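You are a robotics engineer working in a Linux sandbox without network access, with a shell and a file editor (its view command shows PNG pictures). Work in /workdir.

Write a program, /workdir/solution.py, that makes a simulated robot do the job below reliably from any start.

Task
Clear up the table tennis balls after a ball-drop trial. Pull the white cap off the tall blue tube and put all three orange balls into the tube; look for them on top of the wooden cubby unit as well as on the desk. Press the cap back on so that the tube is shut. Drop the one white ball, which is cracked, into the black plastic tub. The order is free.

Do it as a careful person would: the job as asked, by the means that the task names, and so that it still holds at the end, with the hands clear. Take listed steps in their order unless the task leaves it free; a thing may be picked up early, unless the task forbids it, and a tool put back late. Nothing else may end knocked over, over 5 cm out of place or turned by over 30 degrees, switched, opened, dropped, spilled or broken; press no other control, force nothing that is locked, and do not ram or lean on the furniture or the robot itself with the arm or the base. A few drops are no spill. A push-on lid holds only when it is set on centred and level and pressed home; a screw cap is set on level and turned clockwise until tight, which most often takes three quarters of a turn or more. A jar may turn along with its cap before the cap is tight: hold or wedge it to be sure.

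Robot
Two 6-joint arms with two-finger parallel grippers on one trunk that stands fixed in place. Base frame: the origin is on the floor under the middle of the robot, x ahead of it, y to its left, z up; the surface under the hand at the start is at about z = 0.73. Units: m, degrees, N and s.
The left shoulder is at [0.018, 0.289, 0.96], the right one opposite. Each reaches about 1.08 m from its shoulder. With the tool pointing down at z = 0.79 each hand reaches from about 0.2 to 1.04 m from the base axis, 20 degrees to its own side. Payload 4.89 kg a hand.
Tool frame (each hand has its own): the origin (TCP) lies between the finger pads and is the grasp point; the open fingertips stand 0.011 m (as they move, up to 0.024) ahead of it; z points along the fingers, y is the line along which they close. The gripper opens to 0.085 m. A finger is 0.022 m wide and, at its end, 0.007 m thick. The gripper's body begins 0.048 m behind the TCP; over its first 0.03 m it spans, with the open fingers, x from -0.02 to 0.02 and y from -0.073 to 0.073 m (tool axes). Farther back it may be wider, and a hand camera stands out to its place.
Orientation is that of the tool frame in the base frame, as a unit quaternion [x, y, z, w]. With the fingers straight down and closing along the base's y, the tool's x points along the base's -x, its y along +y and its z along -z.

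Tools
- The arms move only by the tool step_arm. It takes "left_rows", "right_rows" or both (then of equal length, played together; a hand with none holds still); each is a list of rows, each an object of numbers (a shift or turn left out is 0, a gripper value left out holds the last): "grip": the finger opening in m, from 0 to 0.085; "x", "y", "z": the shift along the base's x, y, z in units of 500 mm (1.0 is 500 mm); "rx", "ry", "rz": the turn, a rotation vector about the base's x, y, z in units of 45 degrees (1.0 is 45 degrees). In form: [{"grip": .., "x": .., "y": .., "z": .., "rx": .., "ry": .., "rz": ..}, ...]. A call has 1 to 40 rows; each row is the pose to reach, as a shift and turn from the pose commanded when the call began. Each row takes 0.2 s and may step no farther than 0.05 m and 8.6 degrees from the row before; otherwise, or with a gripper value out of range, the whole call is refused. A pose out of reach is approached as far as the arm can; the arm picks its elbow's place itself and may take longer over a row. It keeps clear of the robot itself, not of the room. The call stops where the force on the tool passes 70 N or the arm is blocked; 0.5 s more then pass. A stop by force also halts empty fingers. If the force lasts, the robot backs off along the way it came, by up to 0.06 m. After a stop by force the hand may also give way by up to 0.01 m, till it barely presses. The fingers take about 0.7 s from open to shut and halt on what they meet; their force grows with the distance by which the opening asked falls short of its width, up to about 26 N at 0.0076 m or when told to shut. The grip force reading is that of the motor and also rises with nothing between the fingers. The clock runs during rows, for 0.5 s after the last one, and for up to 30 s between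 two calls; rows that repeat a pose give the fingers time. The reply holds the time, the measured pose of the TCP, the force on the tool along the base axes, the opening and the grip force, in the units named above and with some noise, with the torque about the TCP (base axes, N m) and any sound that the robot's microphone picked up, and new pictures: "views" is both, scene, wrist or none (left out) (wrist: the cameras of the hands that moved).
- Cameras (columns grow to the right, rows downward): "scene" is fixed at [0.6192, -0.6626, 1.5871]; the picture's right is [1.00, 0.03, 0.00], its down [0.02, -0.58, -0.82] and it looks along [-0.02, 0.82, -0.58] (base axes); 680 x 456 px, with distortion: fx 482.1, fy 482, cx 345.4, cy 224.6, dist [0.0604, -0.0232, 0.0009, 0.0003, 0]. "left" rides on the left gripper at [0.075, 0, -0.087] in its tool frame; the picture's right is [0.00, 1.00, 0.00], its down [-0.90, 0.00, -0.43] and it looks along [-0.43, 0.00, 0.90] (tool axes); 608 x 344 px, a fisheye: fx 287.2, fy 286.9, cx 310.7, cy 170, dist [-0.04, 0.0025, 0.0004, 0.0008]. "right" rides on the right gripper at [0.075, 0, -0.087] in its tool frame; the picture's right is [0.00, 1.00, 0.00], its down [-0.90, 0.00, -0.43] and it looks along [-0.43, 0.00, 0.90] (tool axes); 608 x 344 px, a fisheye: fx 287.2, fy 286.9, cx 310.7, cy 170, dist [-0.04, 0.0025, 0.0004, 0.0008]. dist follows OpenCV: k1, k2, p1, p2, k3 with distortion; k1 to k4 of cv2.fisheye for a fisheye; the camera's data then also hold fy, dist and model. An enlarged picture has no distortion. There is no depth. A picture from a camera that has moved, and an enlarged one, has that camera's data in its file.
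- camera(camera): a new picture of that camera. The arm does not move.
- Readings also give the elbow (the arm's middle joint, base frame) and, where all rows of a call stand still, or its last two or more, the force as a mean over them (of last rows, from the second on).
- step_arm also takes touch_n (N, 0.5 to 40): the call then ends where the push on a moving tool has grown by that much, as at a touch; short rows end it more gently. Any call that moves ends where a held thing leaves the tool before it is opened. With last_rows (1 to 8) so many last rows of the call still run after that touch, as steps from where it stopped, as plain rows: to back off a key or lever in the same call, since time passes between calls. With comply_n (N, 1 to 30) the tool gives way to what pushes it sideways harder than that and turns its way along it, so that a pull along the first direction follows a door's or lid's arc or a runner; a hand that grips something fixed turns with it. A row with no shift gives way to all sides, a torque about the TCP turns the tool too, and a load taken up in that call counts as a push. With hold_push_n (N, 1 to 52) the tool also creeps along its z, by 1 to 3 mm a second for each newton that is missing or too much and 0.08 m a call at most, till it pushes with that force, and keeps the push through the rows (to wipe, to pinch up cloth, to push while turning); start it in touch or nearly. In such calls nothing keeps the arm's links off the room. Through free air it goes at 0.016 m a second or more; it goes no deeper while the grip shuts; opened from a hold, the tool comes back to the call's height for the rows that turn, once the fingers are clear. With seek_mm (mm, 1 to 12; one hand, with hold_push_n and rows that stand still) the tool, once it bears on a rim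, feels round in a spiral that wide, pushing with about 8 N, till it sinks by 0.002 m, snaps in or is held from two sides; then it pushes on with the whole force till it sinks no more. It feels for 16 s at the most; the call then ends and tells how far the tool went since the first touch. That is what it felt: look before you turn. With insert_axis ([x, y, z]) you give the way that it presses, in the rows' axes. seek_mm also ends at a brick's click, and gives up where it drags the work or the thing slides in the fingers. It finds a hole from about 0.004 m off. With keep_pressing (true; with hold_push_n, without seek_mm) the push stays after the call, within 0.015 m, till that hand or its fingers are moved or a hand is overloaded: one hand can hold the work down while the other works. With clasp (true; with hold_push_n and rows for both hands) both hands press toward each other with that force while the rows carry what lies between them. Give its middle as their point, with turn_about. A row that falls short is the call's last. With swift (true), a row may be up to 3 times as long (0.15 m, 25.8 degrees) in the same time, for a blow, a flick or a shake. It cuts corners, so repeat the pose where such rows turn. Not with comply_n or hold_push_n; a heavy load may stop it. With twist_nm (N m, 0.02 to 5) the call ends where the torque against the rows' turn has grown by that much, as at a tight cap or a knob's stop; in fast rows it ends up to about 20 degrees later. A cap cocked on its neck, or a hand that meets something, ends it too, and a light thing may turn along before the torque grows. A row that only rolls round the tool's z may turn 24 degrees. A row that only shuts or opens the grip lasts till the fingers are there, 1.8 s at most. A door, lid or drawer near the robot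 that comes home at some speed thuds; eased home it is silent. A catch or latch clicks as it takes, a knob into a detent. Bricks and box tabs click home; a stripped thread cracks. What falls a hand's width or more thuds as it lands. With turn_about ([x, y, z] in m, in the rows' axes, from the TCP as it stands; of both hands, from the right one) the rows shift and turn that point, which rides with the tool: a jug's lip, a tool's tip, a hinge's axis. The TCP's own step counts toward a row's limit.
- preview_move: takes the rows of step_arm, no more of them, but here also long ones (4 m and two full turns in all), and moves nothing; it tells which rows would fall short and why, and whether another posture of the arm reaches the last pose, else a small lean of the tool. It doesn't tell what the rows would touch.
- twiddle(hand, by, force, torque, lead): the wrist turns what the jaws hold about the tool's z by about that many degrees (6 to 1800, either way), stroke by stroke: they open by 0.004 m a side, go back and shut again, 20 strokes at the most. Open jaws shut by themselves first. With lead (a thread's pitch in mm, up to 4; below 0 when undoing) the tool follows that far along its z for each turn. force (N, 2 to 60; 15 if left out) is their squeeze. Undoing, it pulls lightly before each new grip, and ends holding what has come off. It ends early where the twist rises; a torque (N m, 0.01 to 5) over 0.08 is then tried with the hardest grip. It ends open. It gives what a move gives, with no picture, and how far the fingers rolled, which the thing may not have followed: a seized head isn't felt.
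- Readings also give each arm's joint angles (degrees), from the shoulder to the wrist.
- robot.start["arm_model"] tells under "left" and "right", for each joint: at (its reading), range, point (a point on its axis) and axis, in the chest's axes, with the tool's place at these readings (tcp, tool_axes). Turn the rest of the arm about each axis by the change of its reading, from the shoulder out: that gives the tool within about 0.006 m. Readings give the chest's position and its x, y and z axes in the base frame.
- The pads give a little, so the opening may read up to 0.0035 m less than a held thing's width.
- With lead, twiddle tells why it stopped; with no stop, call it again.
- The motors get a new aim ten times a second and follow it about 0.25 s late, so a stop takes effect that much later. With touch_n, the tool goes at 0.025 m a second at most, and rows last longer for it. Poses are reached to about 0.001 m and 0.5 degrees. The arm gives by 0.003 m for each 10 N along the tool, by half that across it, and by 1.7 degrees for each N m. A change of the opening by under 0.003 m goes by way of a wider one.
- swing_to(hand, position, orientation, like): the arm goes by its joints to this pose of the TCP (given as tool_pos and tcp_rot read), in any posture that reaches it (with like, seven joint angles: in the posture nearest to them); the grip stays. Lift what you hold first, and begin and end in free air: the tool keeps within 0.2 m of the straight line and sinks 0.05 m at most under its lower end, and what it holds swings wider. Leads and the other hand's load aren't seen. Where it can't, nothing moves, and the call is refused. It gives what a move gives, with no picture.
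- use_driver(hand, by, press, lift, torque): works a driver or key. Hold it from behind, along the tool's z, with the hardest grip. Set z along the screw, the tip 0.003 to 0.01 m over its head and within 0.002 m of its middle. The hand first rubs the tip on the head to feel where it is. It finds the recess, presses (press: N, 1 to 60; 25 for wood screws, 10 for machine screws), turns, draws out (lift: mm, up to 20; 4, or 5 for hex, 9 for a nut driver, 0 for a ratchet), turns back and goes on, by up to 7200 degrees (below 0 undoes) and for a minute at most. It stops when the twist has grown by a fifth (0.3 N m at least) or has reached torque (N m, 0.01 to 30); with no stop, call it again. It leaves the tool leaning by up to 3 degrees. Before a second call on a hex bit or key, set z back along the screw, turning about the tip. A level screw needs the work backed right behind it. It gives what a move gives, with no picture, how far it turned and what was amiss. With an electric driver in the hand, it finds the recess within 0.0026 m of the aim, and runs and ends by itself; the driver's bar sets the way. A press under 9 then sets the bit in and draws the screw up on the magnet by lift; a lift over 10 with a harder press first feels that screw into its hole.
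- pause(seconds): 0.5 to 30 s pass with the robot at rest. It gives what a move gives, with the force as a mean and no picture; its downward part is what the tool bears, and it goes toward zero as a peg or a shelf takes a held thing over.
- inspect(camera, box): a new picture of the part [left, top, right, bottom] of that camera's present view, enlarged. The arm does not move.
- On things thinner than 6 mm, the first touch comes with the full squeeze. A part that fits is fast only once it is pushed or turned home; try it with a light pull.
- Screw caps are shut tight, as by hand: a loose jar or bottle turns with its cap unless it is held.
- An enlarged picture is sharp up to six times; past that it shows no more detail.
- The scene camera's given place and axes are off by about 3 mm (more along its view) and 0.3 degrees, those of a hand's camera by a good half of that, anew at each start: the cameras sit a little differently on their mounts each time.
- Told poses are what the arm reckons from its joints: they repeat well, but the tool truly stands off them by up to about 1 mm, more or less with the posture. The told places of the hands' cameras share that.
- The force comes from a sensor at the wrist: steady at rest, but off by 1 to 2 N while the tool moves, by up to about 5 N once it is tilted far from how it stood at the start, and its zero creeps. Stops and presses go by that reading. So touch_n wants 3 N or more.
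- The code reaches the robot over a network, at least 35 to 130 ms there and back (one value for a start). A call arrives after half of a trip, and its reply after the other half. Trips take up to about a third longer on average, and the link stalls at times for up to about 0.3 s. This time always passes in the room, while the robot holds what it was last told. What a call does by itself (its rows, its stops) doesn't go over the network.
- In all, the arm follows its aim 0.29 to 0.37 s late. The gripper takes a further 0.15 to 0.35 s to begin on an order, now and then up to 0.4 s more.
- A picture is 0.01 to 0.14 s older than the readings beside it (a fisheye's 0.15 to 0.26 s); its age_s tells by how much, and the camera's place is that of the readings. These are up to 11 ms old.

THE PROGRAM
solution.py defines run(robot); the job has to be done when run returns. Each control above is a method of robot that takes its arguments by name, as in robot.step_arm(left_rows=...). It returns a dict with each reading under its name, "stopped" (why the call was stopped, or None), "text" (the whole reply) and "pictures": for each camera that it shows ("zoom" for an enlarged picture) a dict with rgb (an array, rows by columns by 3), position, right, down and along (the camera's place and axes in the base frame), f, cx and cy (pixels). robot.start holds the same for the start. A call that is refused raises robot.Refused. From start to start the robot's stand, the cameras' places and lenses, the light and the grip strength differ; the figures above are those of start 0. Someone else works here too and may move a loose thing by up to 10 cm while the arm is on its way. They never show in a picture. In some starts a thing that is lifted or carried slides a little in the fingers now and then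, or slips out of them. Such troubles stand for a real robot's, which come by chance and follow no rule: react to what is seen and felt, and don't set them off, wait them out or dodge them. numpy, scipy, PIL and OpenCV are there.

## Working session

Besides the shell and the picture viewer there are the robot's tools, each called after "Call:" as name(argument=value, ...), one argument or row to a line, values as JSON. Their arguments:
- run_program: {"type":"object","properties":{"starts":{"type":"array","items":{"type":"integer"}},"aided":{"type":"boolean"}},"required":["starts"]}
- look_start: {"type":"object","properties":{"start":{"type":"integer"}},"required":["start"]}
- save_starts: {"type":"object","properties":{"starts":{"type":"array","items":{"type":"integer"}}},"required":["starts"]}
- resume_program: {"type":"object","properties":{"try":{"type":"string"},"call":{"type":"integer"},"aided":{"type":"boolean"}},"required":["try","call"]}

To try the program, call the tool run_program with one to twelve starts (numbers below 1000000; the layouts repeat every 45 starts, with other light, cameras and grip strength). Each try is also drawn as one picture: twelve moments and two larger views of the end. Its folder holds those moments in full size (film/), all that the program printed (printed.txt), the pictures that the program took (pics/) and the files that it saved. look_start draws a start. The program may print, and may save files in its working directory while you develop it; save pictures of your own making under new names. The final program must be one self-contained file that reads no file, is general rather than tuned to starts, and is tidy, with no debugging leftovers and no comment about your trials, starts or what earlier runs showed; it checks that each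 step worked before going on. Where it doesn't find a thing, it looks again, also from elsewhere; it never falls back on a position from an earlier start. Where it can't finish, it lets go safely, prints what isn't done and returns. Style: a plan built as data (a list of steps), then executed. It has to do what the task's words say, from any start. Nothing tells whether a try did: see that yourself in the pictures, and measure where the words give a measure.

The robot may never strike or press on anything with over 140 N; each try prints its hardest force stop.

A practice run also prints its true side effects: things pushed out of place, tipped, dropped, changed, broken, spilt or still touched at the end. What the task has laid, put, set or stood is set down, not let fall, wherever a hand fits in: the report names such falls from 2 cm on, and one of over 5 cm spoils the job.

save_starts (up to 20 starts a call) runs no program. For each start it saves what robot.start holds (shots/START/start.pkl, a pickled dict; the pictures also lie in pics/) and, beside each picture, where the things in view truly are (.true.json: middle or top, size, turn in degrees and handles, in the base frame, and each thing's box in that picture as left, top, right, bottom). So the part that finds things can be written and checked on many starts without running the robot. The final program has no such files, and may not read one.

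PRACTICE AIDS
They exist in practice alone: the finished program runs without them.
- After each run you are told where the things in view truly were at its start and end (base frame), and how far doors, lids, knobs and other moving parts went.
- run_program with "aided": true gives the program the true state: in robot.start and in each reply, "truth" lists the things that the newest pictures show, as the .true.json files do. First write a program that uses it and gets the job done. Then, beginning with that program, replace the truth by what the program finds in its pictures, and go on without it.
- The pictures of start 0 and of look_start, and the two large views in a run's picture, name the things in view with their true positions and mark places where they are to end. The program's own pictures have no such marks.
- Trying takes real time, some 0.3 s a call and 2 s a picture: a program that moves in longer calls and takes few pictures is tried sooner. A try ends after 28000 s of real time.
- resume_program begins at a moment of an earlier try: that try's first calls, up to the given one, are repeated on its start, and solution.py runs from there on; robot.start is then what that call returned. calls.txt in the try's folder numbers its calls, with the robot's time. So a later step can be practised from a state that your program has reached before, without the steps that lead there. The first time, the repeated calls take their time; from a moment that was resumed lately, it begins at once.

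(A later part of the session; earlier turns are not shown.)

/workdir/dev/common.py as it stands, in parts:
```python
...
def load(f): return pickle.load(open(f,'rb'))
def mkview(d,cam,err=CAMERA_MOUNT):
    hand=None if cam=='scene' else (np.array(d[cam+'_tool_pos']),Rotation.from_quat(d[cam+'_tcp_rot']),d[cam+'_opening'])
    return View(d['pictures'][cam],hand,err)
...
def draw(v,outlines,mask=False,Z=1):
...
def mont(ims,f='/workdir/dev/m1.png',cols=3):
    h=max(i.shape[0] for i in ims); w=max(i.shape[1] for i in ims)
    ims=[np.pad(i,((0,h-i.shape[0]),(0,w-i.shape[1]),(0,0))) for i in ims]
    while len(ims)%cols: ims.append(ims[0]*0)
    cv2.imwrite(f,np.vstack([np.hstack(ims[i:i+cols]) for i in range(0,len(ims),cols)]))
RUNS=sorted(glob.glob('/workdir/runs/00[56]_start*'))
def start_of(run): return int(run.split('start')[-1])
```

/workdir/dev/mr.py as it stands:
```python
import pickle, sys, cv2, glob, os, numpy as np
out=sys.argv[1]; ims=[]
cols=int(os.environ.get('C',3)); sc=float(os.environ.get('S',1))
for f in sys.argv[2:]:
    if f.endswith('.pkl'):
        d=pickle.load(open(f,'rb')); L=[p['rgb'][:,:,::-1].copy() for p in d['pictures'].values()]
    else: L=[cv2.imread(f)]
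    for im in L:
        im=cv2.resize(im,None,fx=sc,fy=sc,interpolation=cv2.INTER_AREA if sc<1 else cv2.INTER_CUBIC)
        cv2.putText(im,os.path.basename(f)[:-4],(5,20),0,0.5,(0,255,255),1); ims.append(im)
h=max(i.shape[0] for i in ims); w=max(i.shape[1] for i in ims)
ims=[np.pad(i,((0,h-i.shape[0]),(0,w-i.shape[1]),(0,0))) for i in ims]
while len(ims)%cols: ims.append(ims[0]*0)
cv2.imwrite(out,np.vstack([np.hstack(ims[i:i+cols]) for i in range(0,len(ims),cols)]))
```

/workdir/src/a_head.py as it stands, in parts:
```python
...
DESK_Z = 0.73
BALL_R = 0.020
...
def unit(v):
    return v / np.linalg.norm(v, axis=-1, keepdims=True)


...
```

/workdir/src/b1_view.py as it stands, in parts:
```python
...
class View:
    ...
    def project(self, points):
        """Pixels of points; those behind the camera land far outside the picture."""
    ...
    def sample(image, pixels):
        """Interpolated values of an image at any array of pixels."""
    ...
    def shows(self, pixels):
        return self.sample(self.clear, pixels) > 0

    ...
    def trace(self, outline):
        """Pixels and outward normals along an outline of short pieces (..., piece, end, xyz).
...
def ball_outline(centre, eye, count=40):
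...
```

```bash
cd /workdir && r=runs/006_start2; python3 dev/mr.py dev/m1.png $r/rep_003_survey_scene.pkl $r/rep_002_survey_left.pkl $r/rep_005_b160_left.pkl $r/rep_007_b60_left.pkl $r/rep_011_bheld_left.pkl $r/rep_015_overtub_left.pkl $r/rep_021_outtub_left.pkl $r/rep_023_back_left.pkl $r/rep_025_high_right.pkl $r/rep_027_pre_right.pkl $r/rep_031_held_right.pkl $r/rep_033_overcap_left.pkl; cut -c1-200 $r/printed.txt | head -100
```

```text
   #1  step l t2 p[0.6, 0.1497, 1.2803] F[-0.6, -0.2, 0.3] o0.0853 g0 q6 15  
   #2 truth tube=[0.5, -0.12, 0.797] O1=[0.942, 0.13, 1.046] O2=[0.57, 0.085, 0.754] O3=[0.585, 0.02, 0.754] W=[0.646, 0.003, 0.751] tub=[0.817, 0.212, 0.956] cap=[0.5, -0.12, 0.868]
   #4 survey step l t5 p[0.6462, 0.0032, 0.911] F[0.1, 0.0, 0.5] o0.0524 g0 q6 -0  
   #5 truth tray=[0.61, 0.07, 0.746]
heading (np.float64(-0.002856270527132245), -55)
   #6 b160 step l t6 p[0.646, 0.0028, 0.8107] F[0.0, -0.2, 0.6] o0.0524 g0 q6 -30  
   #8 b60 step l t7 p[0.6461, 0.0031, 0.7915] F[-0.1, 0.0, 0.4] o0.0524 g0 q6 -30  
   #9 b60 step l t9 p[0.6462, 0.0033, 0.7611] F[-0.2, 0.4, 0.1] o0.0524 g0 q6 -30  
   #10 b60 step l t11 p[0.6462, 0.0033, 0.7602] F[0.2, 0.1, 0.5] o0.0391 g38 q6 -30  
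   #11 truth W=[0.647, 0.003, 0.751] tray=[0.611, 0.07, 0.746]
   #12 bheld step l t12 p[0.6459, 0.0035, 0.8107] F[0.3, 0.3, 0.3] o0.0391 g38 q6 -30  
   #13 truth W=[0.646, 0.003, 0.802]
   #14 bup step l t16 p[0.817, 0.2115, 1.1206] F[-0.5, -0.1, 0.4] o0.0391 g38 q6 6  
   #15 truth W=[0.82, 0.212, 1.111]
   #16 overtub step l t18 p[0.8264, 0.2121, 1.0592] F[0.1, 0.0, 0.6] o0.0391 g37 q6 5  
   #17 overtub step l t22 p[0.8273, 0.2115, 0.968] F[0.2, 0.2, 0.2] o0.0391 g37 q6 6  
   #18 truth W=[0.828, 0.212, 0.959]
   #19 intub step l t23 p[0.8272, 0.2115, 0.968] F[0.0, 0.0, 0.5] o0.0499 g0 q6 6  
   #20 intub step l t25 p[0.8168, 0.2129, 1.12] F[-0.3, 0.0, 0.3] o0.0499 g0 q6 6  
   #21 truth W=[0.83, 0.21, 0.908]
   #22 outtub step l t27 p[0.5796, 0.0995, 1.1207] F[0.3, 0.0, 0.4] o0.0849 g0 q6 -1  
   #24 back swin r t30 p[0.426, -0.1873, 0.9853] F[0.9, 0.4, 2.5] o0.0853 g0 q6 0  
   #26 high step r t32 p[0.4478, -0.1665, 0.8148] F[0.9, -0.6, 2.6] o0.0853 g0 q6 0  
   #28 pre step r t34 p[0.5006, -0.1202, 0.8153] F[1.0, -0.7, 3.3] o0.0853 g0 q6 0  
   #30 around step r t36 p[0.5004, -0.1202, 0.8154] F[1.3, -0.7, 2.9] o0.0480 g44 q6 0  
   #31 truth tube=[0.501, -0.12, 0.798] cap=[0.501, -0.121, 0.868]
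   #32 held step l t39 p[0.5016, -0.12, 0.9494] F[0.3, 0.5, 0.3] o0.0849 g0 q6 -8  
   #34 overcap step l t40 p[0.5008, -0.1199, 0.8805] F[0.1, 0.0, 0.6] o0.0849 g0 q6 -8  
   #35 overcap step l t42 p[0.5006, -0.1201, 0.8807] F[0.2, -0.6, 0.7] o0.0564 g44 q6 -8  
   #36 truth cap=[0.501, -0.12, 0.868]
   #38 capheld step l t44 p[0.5018, -0.1198, 0.897] F[-0.2, 0.1, 0.0] o0.0564 g44 q6 -8  heard: pop
   #39 truth cap=[0.502, -0.12, 0.884] tilt 1
   #41 pulled step l t47 p[0.4207, 0.0499, 0.7749] F[-0.3, -0.2, 0.1] o0.0561 g43 q6 -17  
   #42 truth cap=[0.421, 0.05, 0.762] tilt 1
   #43 carry step l t49 p[0.4208, 0.05, 0.7544] F[-0.1, 0.3, 0.5] o0.0561 g43 q6 -17 STOP stopped in row 9 (left hand): the force on the tool changed by as much as was asked; the commanded pose now li
   #44 truth cap=[0.421, 0.05, 0.741]
   #45 setdown step l t51 p[0.4208, 0.05, 0.7545] F[-0.2, 0.3, 0.4] o0.0853 g0 q6 -17  
   #46 setdown step l t52 p[0.4205, 0.0503, 0.8197] F[-0.1, 0.1, 0.3] o0.0853 g0 q6 -18  
   #48 parked step l t53 p[0.4209, 0.0495, 0.9204] F[0.3, 0.0, 0.3] o0.0853 g0 q6 -17  
   #49 parked step l t55 p[0.5706, 0.0852, 0.9141] F[-0.1, 0.0, 0.7] o0.0524 g0 q6 -4  
heading (np.float64(0.008237784483190251), -15)
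   #51 b160 step l t56 p[0.5692, 0.0852, 0.8139] F[0.1, -0.5, 0.1] o0.0524 g0 q6 6  
   #53 b60 step l t57 p[0.5707, 0.0847, 0.7936] F[0.3, 0.3, 0.6] o0.0524 g0 q6 6  
   #54 b60 step l t59 p[0.5701, 0.0851, 0.7641] F[-0.1, -0.1, 0.6] o0.0524 g0 q6 5  
   #55 b60 step l t61 p[0.5701, 0.0851, 0.7642] F[0.1, -0.2, 1.0] o0.0397 g41 q6 5  
   #57 bheld step l t62 p[0.5698, 0.0854, 0.8147] F[-0.4, 0.0, 0.1] o0.0397 g41 q6 5  
   #58 truth O2=[0.57, 0.085, 0.805]
   #59 bup step l t66 p[0.5012, -0.1203, 0.9197] F[-0.2, 0.0, 0.1] o0.0397 g41 q6 -8  
   #60 truth O2=[0.501, -0.12, 0.91]
   #61 overtube step l t68 p[0.5007, -0.1202, 0.8916] F[0.0, 0.2, 0.4] o0.0397 g41 q6 -8  
   #62 truth O2=[0.501, -0.12, 0.881]
   #63 attube step l t70 p[0.5008, -0.1204, 0.8906] F[0.0, 0.4, 0.4] o0.0499 g0 q6 -8  heard: thud
   #64 attube step l t71 p[0.5514, -0.1756, 0.9306] F[0.0, 0.1, 0.2] o0.0499 g0 q6 -8  
   #65 truth tube=[0.501, -0.121, 0.798] O2=[0.501, -0.121, 0.754]
   #66 peek step l t73 p[0.5852, 0.0207, 0.9137] F[-0.2, -0.1, 0.4] o0.0524 g0 q6 0  
   #67 truth tube=[0.501, -0.12, 0.798]
heading (np.float64(0.010244660940672548), -45)
   #68 b160 step l t74 p[0.5848, 0.0197, 0.8142] F[0.1, 0.0, 0.8] o0.0524 g0 q6 -20  
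   #70 b60 step l t75 p[0.5858, 0.0202, 0.7939] F[-0.1, -0.1, 0.7] o0.0524 g0 q6 -19  
   #71 b60 step l t77 p[0.5844, 0.0199, 0.7636] F[0.3, -0.2, 0.7] o0.0524 g0 q6 -20  
   #72 b60 step l t79 p[0.5843, 0.0199, 0.764] F[0.0, -0.3, 0.9] o0.0397 g42 q6 -20  
   #73 truth O3=[0.585, 0.019, 0.754]
   #74 bheld step l t80 p[0.5842, 0.0198, 0.814] F[-0.2, 0.2, 0.3] o0.0397 g41 q6 -20  
   #75 truth O3=[0.585, 0.019, 0.804]
   #76 bup step l t83 p[0.501, -0.1202, 0.9201] F[0.1, 0.1, 0.5] o0.0397 g41 q6 -8  
   #77 truth tube=[0.501, -0.121, 0.798] O3=[0.501, -0.121, 0.91]
   #78 overtube step l t84 p[0.5011, -0.1201, 0.8902] F[0.2, 0.1, 0.8] o0.0397 g41 q6 -8  
   #79 truth tube=[0.501, -0.12, 0.798] O3=[0.502, -0.121, 0.88]
   #80 attube step l t86 p[0.5012, -0.1201, 0.8903] F[-0.2, 0.1, 0.5] o0.0499 g0 q6 -8  
   #81 attube step l t87 p[0.5513, -0.1754, 0.9302] F[0.0, 0.4, 0.0] o0.0499 g0 q6 -7  
   #82 truth tube=[0.501, -0.121, 0.798] O2=[0.501, -0.122, 0.754] O3=[0.501, -0.119, 0.794]
tilt 35 25 [  12.7919   49.0325    0.       48.217   130.6721  101.0878 -163.7497]
   #83 peek step l t92 p[0.8002, 0.1135, 1.2513] F[-0.9, -0.6, -0.1] o0.0601 g0 q6 -160  
   #84 truth tube=[0.501, -0.12, 0.798] O2=[0.501, -0.121, 0.754]
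   #85 c250 step l t94 p[0.8506, 0.1186, 1.177] F[-1.0, -0.2, -0.1] o0.0521 g0 q6 -162  
   #86 truth tube=[0.501, -0.121, 0.798] O2=[0.501, -0.122, 0.754]
   #87 b160 step l t95 p[0.9074, 0.1263, 1.095] F[-0.7, -0.6, 0.3] o0.0521 g0 q6 -163  
   #89 b60 step l t96 p[0.9195, 0.127, 1.078] F[-0.6, -0.1, 0.3] o0.0521 g0 q6 -164  
   #90 b60 step l t98 p[0.9362, 0.1294, 1.0548] F[-0.5, -0.2, 0.1] o0.0521 g0 q6 -163  
   #91 b60 step l t100 p[0.9361, 0.1293, 1.055] F[-0.7, -0.1, 0.4] o0.0397 g41 q6 -163  
   #93 bheld step l t101 p[0.9362, 0.1291, 1.1049] F[-0.8, 0.0, -0.2] o0.0397 g41 q6 -163  
   #94 truth O1=[0.942, 0.13, 1.095]
   #95 bup step l t107 p[0.501, -0.1201, 0.9301] F[-0.3, -0.1, 0.4] o0.0397 g41 q6 -8  
   #96 truth O1=[0.501, -0.12, 0.922]
   #97 overtube step l t109 p[0.501, -0.12, 0.8912] F[0.0, -0.1, 0.6] o0.0397 g41 q6 -8  
   #98 truth O1=[0.502, -0.12, 0.883]
   #99 attube step l t111 p[0.501, -0.12, 0.8912] F[-0.1, -0.1, 0.3] o0.0499 g0 q6 -8  
   #100 attube step l t112 p[0.5515, -0.1749, 0.9299] F[0.1, 0.0, 0.1] o0.0499 g0 q6 -7  
   #101 truth O1=[0.501, -0.122, 0.834] O3=[0.501, -0.12, 0.794]
   #102 peek step l t114 p[0.4209, 0.0502, 0.92] F[0.0, -0.4, 0.3] o0.0853 g0 q6 -17  
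   #103 truth tube=[0.501, -0.12, 0.798] O1=[0.501, -0.121, 0.834] O2=[0.501, -0.121, 0.754] O3=[0.5, -0.119, 0.794]
   #104 tocap step l t116 p[0.4214, 0.0498, 0.8109] F[0.0, -0.4, 0.6] o0.0853 g0 q6 -17  
   #105 truth O1=[0.501, -0.122, 0.834] O2=[0.501, -0.122, 0.754] O3=[0.501, -0.119, 0.794]
   #106 tocap2 step l t117 p[0.4206, 0.0504, 0.7808] F[-0.3, 0.1, 0.2] o0.0853 g0 q6 -17  
   #107 tocap2 step l t119 p[0.4213, 0.0493, 0.7546] F[-0.1, 0.1, 0.2] o0.0853 g0 q6 -17  
   #108 tocap2 step l t121 p[0.4213, 0.0493, 0.7547] F[0.0, 0.4, 0.3] o0.0561 g44 q6 -17  
   #109 truth O2=[0.501, -0.121, 0.754]
   #110 capheld2 step l t124 p[0.5007, -0.1198, 0.8994] F[0.3, 0.6, 0.1] o0.0561 g44 q6 -8  
   #111 capheld2 step l t124 p[0.5009, -0.1202, 0.8953] F[0.2, 0.1, 0.4] o0.0561 g44 q6 -8  
   #112 truth O1=[0.501, -0.121, 0.834] O3=[0.5, -0.119, 0.794] cap=[0.5, -0.12, 0.882]
```

View /workdir/dev/m1.png

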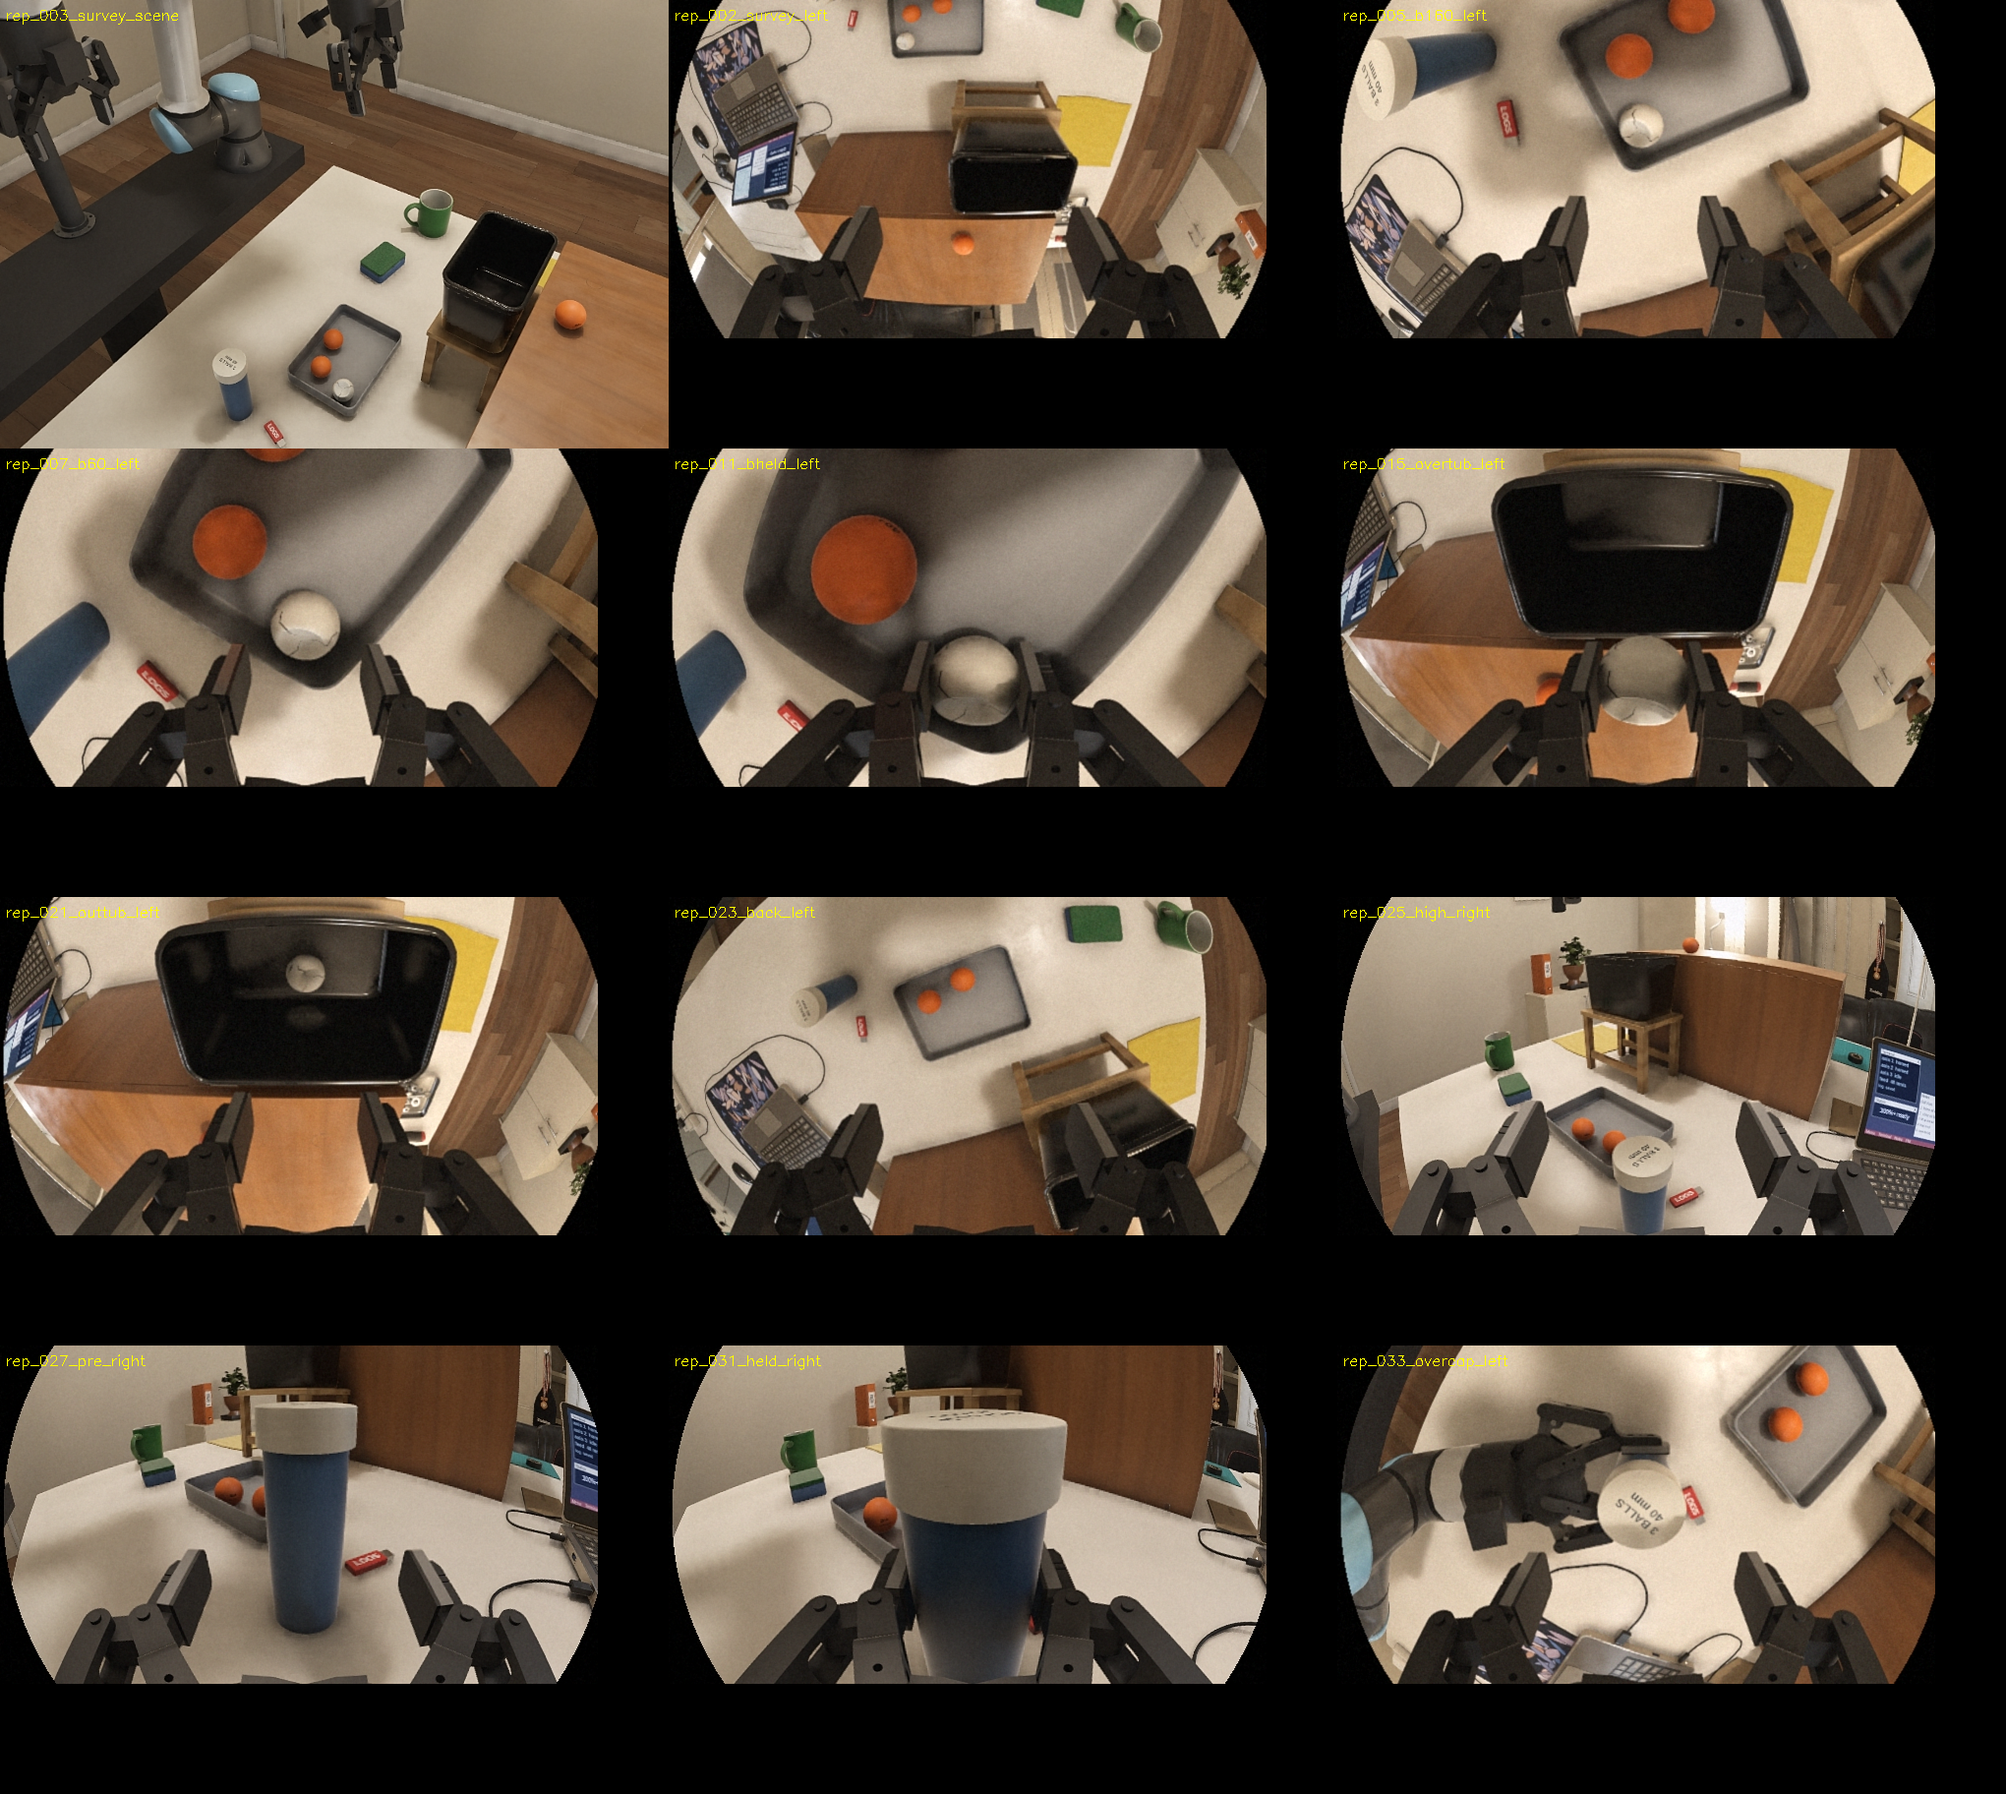

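```bash
cd /workdir && cat > dev/t4.py <<'EOF'
exec(open('/workdir/dev/common.py').read())
# colour statistics inside true balls, and around them
def allviews():
    for s in range(30):
        d=load(f'shots/{s}/start.pkl')
        for cam in('scene','left','right'):
            import json
            tj=json.load(open(f'shots/{s}/pics/000_{cam}.true.json'))
            yield s,'start',cam,d,tj
    for r in RUNS:
        for f in sorted(glob.glob(r+'/rep_*.pkl')):
            d=load(f); _,n,tag,cam=os.path.basename(f)[:-4].split('_')
            yield start_of(r),tag,cam,d,d['truth']
if __name__=='__main__':
    import collections
    S=collections.defaultdict(list)
    for s,tag,cam,d,T in allviews():
        if tag not in('start','survey','b160','b60','back','high','c250','outtub','bup'): continue
        if isinstance(T,dict): print(T.keys()); break
        v=mkview(d,cam)
        for t in T:
            if t['name'] in('table tennis ball','cracked ball'):
                c=np.array(t['centre']); p,n=v.trace(ball_outline(c,v.origin)); m=p.mean(0)
                if v.shows(p).mean()<.9: continue
                inside=np.vstack([m+(p-m)*k for k in(.3,.55,.75)]); out=m+(p-m)*1.3
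                col=np.median(v.sample(v.map('colour'),inside),0)
                S[t['name'][:5],cam=='scene',c[2]>1].append(np.r_[np.median(v.sample(v.map('orange'),inside)),np.median(v.sample(v.map('orange'),out)),col,col[1]/col[0],col[2]/col[0],np.linalg.norm(p-m,axis=1).mean()])
    for k,a in S.items():
        a=np.array(a); print(k,len(a)); print(np.percentile(a,[0,5,50,95,100],axis=0))
EOF
python3 dev/t4.py; ls shots/0/pics; head -c 600 shots/0/pics/000_left.true.json
```

```text
dict_keys(['time_s', 'things'])
000_left.json
000_left.png
000_left.true.json
000_right.json
000_right.png
000_right.true.json
000_scene.json
000_scene.png
000_scene.true.json
{"time_s": 0.0, "things": [{"name": "ball tube", "centre": [0.55, -0.12, 0.797], "size": [0.049, 0.049, 0.135], "yaw": -180.0, "tilt": 0, "foot_top_z": [0.73, 0.865], "box": [179, 147, 207, 178]}, {"name": "table tennis ball", "centre": [0.992, 0.13, 1.046], "size": [0.04, 0.04, 0.04], "yaw": 44.0, "tilt": 0, "foot_top_z": [1.026, 1.066]}, {"name": "table tennis ball", "centre": [0.62, 0.085, 0.754], "size": [0.04, 0.04, 0.04], "yaw": -15.0, "tilt": 0, "foot_top_z": [0.734, 0.774], "box": [264, 174, 280, 189]}, {"name": "table tennis ball", "centre": [0.635, 0.02, 0.754], "size": [0.04, 0.04, 
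```

Call:
save_starts(
  starts=[30,31,32,33,34,35,36,37,38,39,40,41,42,43,44],
)

```text
shots/30: start.pkl, pics/000_scene.true.json, pics/000_right.true.json, pics/000_left.true.json
shots/31: start.pkl, pics/000_scene.true.json, pics/000_right.true.json, pics/000_left.true.json
shots/32: start.pkl, pics/000_scene.true.json, pics/000_right.true.json, pics/000_left.true.json
shots/33: start.pkl, pics/000_scene.true.json, pics/000_right.true.json, pics/000_left.true.json
shots/34: start.pkl, pics/000_scene.true.json, pics/000_right.true.json, pics/000_left.true.json
shots/35: start.pkl, pics/000_scene.true.json, pics/000_right.true.json, pics/000_left.true.json
shots/36: start.pkl, pics/000_scene.true.json, pics/000_right.true.json, pics/000_left.true.json
shots/37: start.pkl, pics/000_scene.true.json, pics/000_right.true.json, pics/000_left.true.json
shots/38: start.pkl, pics/000_scene.true.json, pics/000_right.true.json, pics/000_left.true.json
shots/39: start.pkl, pics/000_scene.true.json, pics/000_right.true.json, pics/000_left.true.json
shots/40: start.pkl, pics/000_scene.true.json, pics/000_right.true.json, pics/000_left.true.json
shots/41: start.pkl, pics/000_scene.true.json, pics/000_right.true.json, pics/000_left.true.json
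shots/42: start.pkl, pics/000_scene.true.json, pics/000_right.true.json, pics/000_left.true.json
shots/43: start.pkl, pics/000_scene.true.json, pics/000_right.true.json, pics/000_left.true.json
shots/44: start.pkl, pics/000_scene.true.json, pics/000_right.true.json, pics/000_left.true.json
```

```bash
cd /workdir && python3 - <<'EOF'
import json,collections
L=collections.defaultdict(list)
for s in range(45):
    T={}
    for cam in('scene','left','right'):
        for t in json.load(open(f'shots/{s}/pics/000_{cam}.true.json'))['things']:
            if t['name'] in('ball tube','table tennis ball','cracked ball','plastic tub'): T[(t['name'],tuple(round(x,2) for x in t['centre']))]=1
    L[tuple(sorted(T))].append(s)
for k,v in L.items(): print(v,k)
EOF
sed -i "s/yield s,'start',cam,d,tj/yield s,'start',cam,d,tj['things']/; s/range(30)/range(45)/" dev/t4.py; python3 dev/t4.py
```

```text
[0, 3, 6, 9, 12, 15, 18, 21] (('ball tube', (0.55, -0.12, 0.8)), ('cracked ball', (0.7, 0.0, 0.75)), ('plastic tub', (0.87, 0.21, 0.96)), ('table tennis ball', (0.62, 0.09, 0.75)), ('table tennis ball', (0.64, 0.02, 0.75)), ('table tennis ball', (0.99, 0.13, 1.05)))
[1, 4, 7, 10, 13, 16, 19, 22, 24, 26, 28] (('ball tube', (0.5, -0.07, 0.8)), ('cracked ball', (0.65, 0.05, 0.75)), ('plastic tub', (0.82, 0.26, 0.96)), ('table tennis ball', (0.57, 0.14, 0.75)), ('table tennis ball', (0.58, 0.07, 0.75)), ('table tennis ball', (0.94, 0.18, 1.05)))
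[2, 5, 8, 11, 14, 17, 20, 23, 25, 27, 29, 30, 31, 32, 33, 34, 35, 36, 37, 38, 39, 40, 41, 42, 43, 44] (('ball tube', (0.5, -0.12, 0.8)), ('cracked ball', (0.65, 0.0, 0.75)), ('plastic tub', (0.82, 0.21, 0.96)), ('table tennis ball', (0.57, 0.09, 0.75)), ('table tennis ball', (0.58, 0.02, 0.75)), ('table tennis ball', (0.94, 0.13, 1.05)))
('table', True, np.True_) 54
[[ 0.38  0.15  0.63  0.29  0.13  0.46  0.19  9.64]
 [ 0.41  0.17  0.71  0.35  0.15  0.47  0.2  10.28]
 [ 0.54  0.34  0.85  0.47  0.22  0.54  0.26 12.36]
 [ 0.6   0.39  0.99  0.63  0.36  0.66  0.37 16.8 ]
 [ 0.64  0.44  1.    0.68  0.4   0.68  0.41 18.99]]
('table', True, np.False_) 108
[[ 0.44 -0.01  0.51  0.24  0.13  0.44  0.17  6.83]
 [ 0.51  0.05  0.58  0.28  0.13  0.46  0.2   7.6 ]
 [ 0.57  0.1   0.75  0.38  0.17  0.5   0.24  9.54]
 [ 0.62  0.16  0.89  0.49  0.24  0.56  0.29 11.78]
 [ 0.65  0.19  0.99  0.59  0.31  0.6   0.31 12.27]]
('crack', True, np.False_) 54
[[-0.01 -0.05  0.57  0.55  0.47  0.84  0.67  7.03]
 [ 0.03  0.02  0.61  0.56  0.48  0.87  0.74  7.42]
 [ 0.07  0.07  0.73  0.68  0.61  0.93  0.83  9.84]
 [ 0.13  0.12  0.88  0.85  0.8   0.99  0.93 11.31]
 [ 0.17  0.17  1.    1.    0.99  1.02  1.02 11.42]]
('table', False, np.False_) 326
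[[-0.25 -0.12  0.13  0.15  0.07  0.4   0.16  7.31]
 [-0.15 -0.02  0.18  0.2   0.1   0.43  0.18  7.74]
 [ 0.55  0.09  0.75  0.39  0.19  0.52  0.25  9.13]
 [ 0.65  0.13  0.91  0.51  0.27  1.15  1.29 37.79]
 [ 0.66  0.18  0.99  0.56  0.45  1.26  1.54 38.17]]
('crack', False, np.False_) 139
[[-0.05 -0.05  0.08  0.06  0.05  0.77  0.56  6.98]
 [ 0.03  0.03  0.22  0.19  0.15  0.87  0.71  7.41]
 [ 0.08  0.08  0.78  0.74  0.66  0.93  0.82  8.37]
 [ 0.13  0.13  0.91  0.87  0.8   0.98  0.92 34.72]
 [ 0.15  0.18  0.99  0.96  0.89  1.1   1.07 35.06]]
('table', False, np.True_) 45
[[ 0.33  0.12  0.58  0.29  0.14  0.46  0.19  8.29]
 [ 0.39  0.12  0.59  0.3   0.16  0.49  0.21  8.3 ]
 [ 0.52  0.34  0.85  0.47  0.23  0.55  0.28 16.64]
 [ 0.6   0.39  0.99  0.62  0.39  0.65  0.41 34.93]
 [ 0.62  0.4   1.    0.72  0.46  0.72  0.46 35.07]]
```

```bash
cd /workdir && python3 - <<'EOF'
import json
print([t for t in json.load(open('shots/0/pics/000_scene.true.json'))['things'] if t['name'] in('cracked ball','ball tube cap','plastic tub','ball tray')])
print([ (t['name'],t['centre'],t['size']) for t in json.load(open('shots/0/pics/000_scene.true.json'))['things']])
print([ (t['name'],t['centre'],t['size']) for t in json.load(open('shots/0/pics/000_right.true.json'))['things']])
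EOF
cat > src/b2_things.py <<'EOF'
# ---------------------------------------------------------------------------
# Finding the things
# ---------------------------------------------------------------------------

def within_reach(point):
    return (0.2 < point[0] < 1.2 and abs(point[1]) < 0.7
            and DESK_Z - 0.04 < point[2] < DESK_Z + 0.45)


def round_spots(view):
    """Round outlines of any size and contrast, as (pixel, radius)."""
    image = np.dstack([view.map("tone"), 4 * view.map("orange")])
    clear, spots = view.clear.astype(np.float32), []
    y, x = np.mgrid[-15:16, -15:16]
    radii = 5.3 * 2 ** (np.arange(8) / 6)
    for scale in (1, 2, 4, 8):
        down, right = np.gradient(image, axis=(0, 1))
        weight = clear / ((right ** 2 + down ** 2).sum(-1) + 0.03 ** 2)
        grain = [(right ** 2 - down ** 2).sum(-1) * weight, (2 * right * down).sum(-1) * weight]
        scores = []
        for radius in radii:
            ring = np.exp(-((np.hypot(x, y) - radius) / 0.9) ** 2)
            ring /= ring.sum()
            along = sum(cv2.filter2D(part, -1, ring * wave(2 * np.arctan2(y, x)))
                        for part, wave in zip(grain, (np.cos, np.sin)))
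            scores.append(along / np.maximum(cv2.filter2D(clear, -1, ring), 0.6))
        scores = np.array(scores)
        peaks = (scores == ndimage.maximum_filter(scores, (3, 5, 5))) & (scores > 0.42)
        spots += [(scores[k, row, column], np.array([column, row]) * scale, radii[k] * scale)
                  for k, row, column in np.argwhere(peaks)]
        image, clear = cv2.pyrDown(image), cv2.pyrDown(clear)
    return [spot[1:] for spot in sorted(spots, key=lambda spot: -spot[0])[:80]]


def ball_colour(view, centre):
    """'orange', 'white' or None for what the view shows where a ball would be."""
    rim = view.trace(ball_outline(centre, view.origin))[0]
    middle = view.project(centre)
    inside = np.vstack([middle + (rim - middle) * share for share in (0.25, 0.5, 0.75)])
    shown = view.shows(inside)
    if shown.mean() < 0.5:
        return None
    orange = view.sample(view.map("orange"), inside)[shown]
    red, green, blue = np.median(view.sample(view.map("colour"), inside)[shown], axis=0)
    if np.percentile(orange, 30) > 0.27 and green > 0.33 * red and red > 0.25:
        return "orange"
    if abs(np.median(orange) - 0.07) < 0.14 and 0.72 < green / red < 1.15 and red > 0.42:
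        return "white"
    return None


def fit_ball(views, guess, reach=3.0, **options):
    return fit(views, ball_outline, guess,
               [("tone", reach, 0.02), ("colour", 2.0, 0.012), ("colour", 1.5, 0.012)], **options)


def balls_in(view):
    """Balls that one view shows, placed by their apparent size, as (colour, centre, quality)."""
    balls = []
    for pixel, radius in round_spots(view):
        rays = view.rays(pixel + radius * np.array([[0, 0], [1, 0], [-1, 0], [0, 1], [0, -1]]))
        centre = view.origin + rays[0] * BALL_R / np.sin(np.arccos(rays[1:] @ rays[0]).mean())
        if not ball_colour(view, centre):
            continue
        centre, quality = fit_ball([view], centre, max(2.5, 0.15 * radius), slack=0.05)
        colour = ball_colour(view, centre)
        if colour and quality > 0.5:
            balls.append((colour, centre, quality))
    return balls
EOF
cat > dev/t5.py <<'EOF'
exec(open('/workdir/dev/t4.py').read().split("if __name__")[0])
import collections
TAGS=sys.argv[1].split(',')
S=collections.defaultdict(list); miss=[]; fp=[]; t0=time.time(); n=0; ims=[]
for s,tag,cam,d,T in allviews():
    if tag not in TAGS or (tag=='start' and s%int(os.environ.get('M',1))): continue
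    v=mkview(d,cam); B=balls_in(v); n+=1; used=set(); bad=False
    for t in T:
        if t['name'] in('table tennis ball','cracked ball'):
            c=np.array(t['centre']); col='orange' if t['name'][0]=='t' else 'white'
            p,_=v.trace(ball_outline(c,v.origin)); r=np.linalg.norm(p-p.mean(0),axis=1).mean()
            m=[i for i,b in enumerate(B) if b[0]==col and np.linalg.norm(v.project(b[1])-v.project(c))<0.5*r]; used|=set(m)
            if v.shows(p).mean()<.8: continue
            if m:
                b=max((B[i] for i in m),key=lambda b:b[2]); e=b[1]-c; ray=unit(c-v.origin)
                S[tag,cam[0]=='s',col,bool(c[2]>1)].append([1000*e@ray,1000*np.linalg.norm(e-(e@ray)*ray),b[2]])
            else: miss.append((s,tag,cam,col,c)); bad=True
    for i,b in enumerate(B):
        if i not in used and within_reach(b[1]): fp.append((s,tag,cam,b[0],b[1],round(b[2],2))); bad=True
    if bad and len(ims)<12:
        im=draw(v,[ball_outline(b[1],v.origin,20) for b in B if within_reach(b[1])]); cv2.putText(im,f'{s} {tag} {cam}',(5,20),0,.6,(0,255,255),2); ims.append(im)
print('per view',(time.time()-t0)/n)
for k,a in sorted(S.items()):
    a=np.array(a); print(k,len(a),'depth',np.percentile(a[:,0],[0,10,50,90,100]),'side',np.percentile(a[:,1],[50,100]),'q',np.percentile(a[:,2],[0,10,50]))
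print('miss',len(miss)); [print(' ',m) for m in miss[:30]]
print('fp',len(fp)); [print(' ',m) for m in fp[:30]]
if ims: mont(ims)
EOF
python3 dev/t5.py survey,b160,b60,back,c250,outtub
```

```text
[{'name': 'cracked ball', 'centre': [0.696, 0.003, 0.751], 'size': [0.04, 0.04, 0.034], 'yaw': -83.0, 'tilt': 24, 'foot_top_z': [0.726, 0.775], 'box': [380, 357, 399, 376]}, {'name': 'plastic tub', 'centre': [0.867, 0.212, 0.956], 'size': [0.136, 0.204, 0.136], 'yaw': -180.0, 'tilt': 0, 'foot_top_z': [0.888, 1.024], 'box': [435, 184, 513, 282]}]
[('ball tube', [0.55, -0.12, 0.797], [0.049, 0.049, 0.135]), ('table tennis ball', [0.992, 0.13, 1.046], [0.04, 0.04, 0.04]), ('table tennis ball', [0.62, 0.085, 0.754], [0.04, 0.04, 0.04]), ('table tennis ball', [0.635, 0.02, 0.754], [0.04, 0.04, 0.04]), ('cracked ball', [0.696, 0.003, 0.751], [0.04, 0.04, 0.034]), ('plastic tub', [0.867, 0.212, 0.956], [0.136, 0.204, 0.136])]
[('ball tube', [0.55, -0.12, 0.797], [0.049, 0.049, 0.135]), ('table tennis ball', [0.992, 0.13, 1.046], [0.04, 0.04, 0.04]), ('table tennis ball', [0.62, 0.085, 0.754], [0.04, 0.04, 0.04]), ('table tennis ball', [0.635, 0.02, 0.754], [0.04, 0.04, 0.04]), ('cracked ball', [0.696, 0.003, 0.751], [0.04, 0.04, 0.034]), ('plastic tub', [0.867, 0.212, 0.956], [0.136, 0.204, 0.136])]
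per view 0.5714981005741999
('b160', False, 'orange', False) 36 depth [-1.78 -0.57  2.06  5.91  9.18] side [1.68 2.75] q [0.9  0.97 1.  ]
('b160', False, 'orange', True) 9 depth [-1.01 -0.81  1.92  3.83  6.83] side [2.2  3.58] q [0.97 0.99 1.  ]
('b160', False, 'white', False) 10 depth [  0.5    0.73   2.38  22.41 158.02] side [ 2.84 13.32] q [0.79 0.93 0.95]
('b60', False, 'orange', False) 27 depth [-2.68 -2.08  0.49  2.94  5.32] side [1.57 2.61] q [0.95 1.   1.  ]
('b60', False, 'orange', True) 9 depth [-2.78 -1.47  0.91  2.71  5.39] side [1.55 3.06] q [1. 1. 1.]
('b60', False, 'white', False) 10 depth [-3.63 -3.28 -0.35 24.75 65.52] side [4.02 5.96] q [0.68 0.7  0.96]
('back', False, 'orange', False) 18 depth [ 7.44 11.6  16.28 18.19 19.33] side [3.22 5.6 ] q [0.93 1.   1.  ]
('c250', False, 'orange', True) 9 depth [0.51 1.57 3.96 5.57 8.79] side [2.32 4.39] q [0.93 0.94 1.  ]
('c250', False, 'white', False) 9 depth [ 4.27  5.3   6.44 14.08 19.44] side [4.71 6.12] q [0.91 0.93 0.97]
('outtub', False, 'white', False) 8 depth [ -3.55  -3.52  -1.13 235.98 344.02] side [ 2.68 15.95] q [0.57 0.68 1.  ]
('survey', False, 'orange', False) 12 depth [14.02 18.61 24.04 31.37 36.13] side [3.07 3.96] q [0.95 1.   1.  ]
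('survey', False, 'orange', True) 9 depth [-70.22 -24.28  -3.83   7.71   7.96] side [2.9  4.92] q [0.75 0.83 0.89]
('survey', False, 'white', False) 9 depth [14.74 15.01 21.13 33.21 36.61] side [4.94 6.23] q [0.97 0.99 1.  ]
('survey', True, 'orange', False) 16 depth [-308.28  -39.6    16.1   301.98  483.47] side [5.2  9.02] q [0.56 0.68 0.97]
('survey', True, 'orange', True) 8 depth [  4.16   8.57  55.51 153.87 202.35] side [3.15 6.18] q [0.77 0.79 0.88]
('survey', True, 'white', False) 8 depth [-206.42 -191.17   21.47  268.53  273.56] side [6.33 7.93] q [0.7  0.77 0.93]
miss 23
  (3, 'b160', 'left', 'orange', array([ 0.55, -0.12,  0.75]))
  (3, 'b60', 'left', 'orange', array([ 0.55, -0.12,  0.75]))
  (10, 'b160', 'left', 'orange', array([ 0.5 , -0.07,  0.75]))
  (10, 'b60', 'left', 'orange', array([ 0.5 , -0.07,  0.75]))
  (2, 'b160', 'left', 'orange', array([ 0.5 , -0.12,  0.75]))
  (2, 'b60', 'left', 'orange', array([ 0.5 , -0.12,  0.75]))
  (4, 'b160', 'left', 'orange', array([ 0.5 , -0.07,  0.75]))
  (4, 'b60', 'left', 'orange', array([ 0.5 , -0.07,  0.75]))
  (5, 'b160', 'left', 'orange', array([ 0.5 , -0.12,  0.75]))
  (5, 'b60', 'left', 'orange', array([ 0.5 , -0.12,  0.75]))
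  (6, 'outtub', 'left', 'white', array([0.88, 0.22, 0.91]))
  (6, 'b160', 'left', 'orange', array([ 0.55, -0.12,  0.75]))
  (6, 'b60', 'left', 'orange', array([ 0.55, -0.12,  0.75]))
  (7, 'b160', 'left', 'orange', array([ 0.5 , -0.07,  0.75]))
  (7, 'b60', 'left', 'orange', array([ 0.5 , -0.07,  0.75]))
  (8, 'survey', 'scene', 'orange', array([0.94, 0.13, 1.05]))
  (8, 'survey', 'scene', 'orange', array([0.57, 0.09, 0.75]))
  (8, 'survey', 'scene', 'orange', array([0.58, 0.02, 0.75]))
  (8, 'survey', 'scene', 'white', array([0.65, 0.  , 0.75]))
  (8, 'b160', 'left', 'orange', array([ 0.5 , -0.12,  0.75]))
  (8, 'b60', 'left', 'orange', array([ 0.5 , -0.12,  0.75]))
  (9, 'b160', 'left', 'orange', array([ 0.55, -0.12,  0.75]))
  (9, 'b60', 'left', 'orange', array([ 0.55, -0.12,  0.75]))
fp 891
  (3, 'survey', 'left', 'white', array([ 0.65, -0.27,  0.98]), 0.68)
  (3, 'survey', 'left', 'white', array([ 0.7 , -0.08,  1.03]), 0.73)
  (3, 'survey', 'left', 'white', array([0.55, 0.01, 1.17]), 0.6)
  (3, 'survey', 'left', 'white', array([0.94, 0.31, 1.05]), 0.72)
  (3, 'survey', 'left', 'white', array([0.56, 0.08, 1.04]), 0.52)
  (3, 'survey', 'left', 'white', array([1.13, 0.21, 1.13]), 0.81)
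  (3, 'survey', 'left', 'white', array([0.55, 0.13, 1.17]), 0.56)
  (3, 'survey', 'left', 'white', array([0.78, 0.27, 0.88]), 0.57)
  (3, 'survey', 'left', 'white', array([ 0.72, -0.1 ,  1.  ]), 0.59)
  (3, 'survey', 'left', 'white', array([ 0.64, -0.23,  1.02]), 0.78)
  (3, 'survey', 'left', 'white', array([0.86, 0.29, 0.73]), 0.6)
  (3, 'survey', 'left', 'white', array([0.78, 0.27, 0.87]), 0.51)
  (3, 'survey', 'left', 'white', array([ 0.81, -0.44,  1.16]), 0.75)
  (3, 'survey', 'left', 'white', array([ 0.56, -0.03,  1.11]), 0.53)
  (3, 'survey', 'left', 'white', array([0.71, 0.27, 1.15]), 0.6)
  (3, 'survey', 'left', 'white', array([0.89, 0.29, 1.09]), 0.63)
  (3, 'survey', 'left', 'orange', array([ 0.77, -0.34,  1.15]), 0.6)
  (3, 'survey', 'left', 'white', array([ 0.54, -0.06,  0.99]), 0.7)
  (3, 'survey', 'scene', 'white', array([ 0.78, -0.11,  1.1 ]), 0.96)
  (3, 'survey', 'scene', 'white', array([ 0.48, -0.11,  0.81]), 0.87)
  (3, 'survey', 'scene', 'white', array([0.68, 0.41, 0.89]), 0.75)
  (3, 'survey', 'scene', 'white', array([ 0.46, -0.13,  0.8 ]), 0.83)
  (3, 'survey', 'scene', 'white', array([0.57, 0.5 , 0.75]), 0.65)
  (3, 'survey', 'scene', 'white', array([0.72, 0.46, 0.92]), 0.72)
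  (3, 'survey', 'scene', 'orange', array([0.78, 0.15, 0.8 ]), 0.76)
  (3, 'survey', 'scene', 'white', array([0.8 , 0.38, 1.02]), 0.83)
  (3, 'survey', 'scene', 'orange', array([0.78, 0.15, 0.8 ]), 0.76)
  (3, 'survey', 'scene', 'white', array([ 0.68, -0.15,  0.9 ]), 0.64)
  (3, 'survey', 'scene', 'white', array([0.72, 0.38, 0.94]), 0.75)
  (3, 'b160', 'left', 'white', array([ 0.64, -0.1 ,  0.89]), 0.57)/workdir/src/b2_things.py:62: RuntimeWarning: invalid value encountered in arccos
  centre = view.origin + rays[0] * BALL_R / np.sin(np.arccos(rays[1:] @ rays[0]).mean())
```

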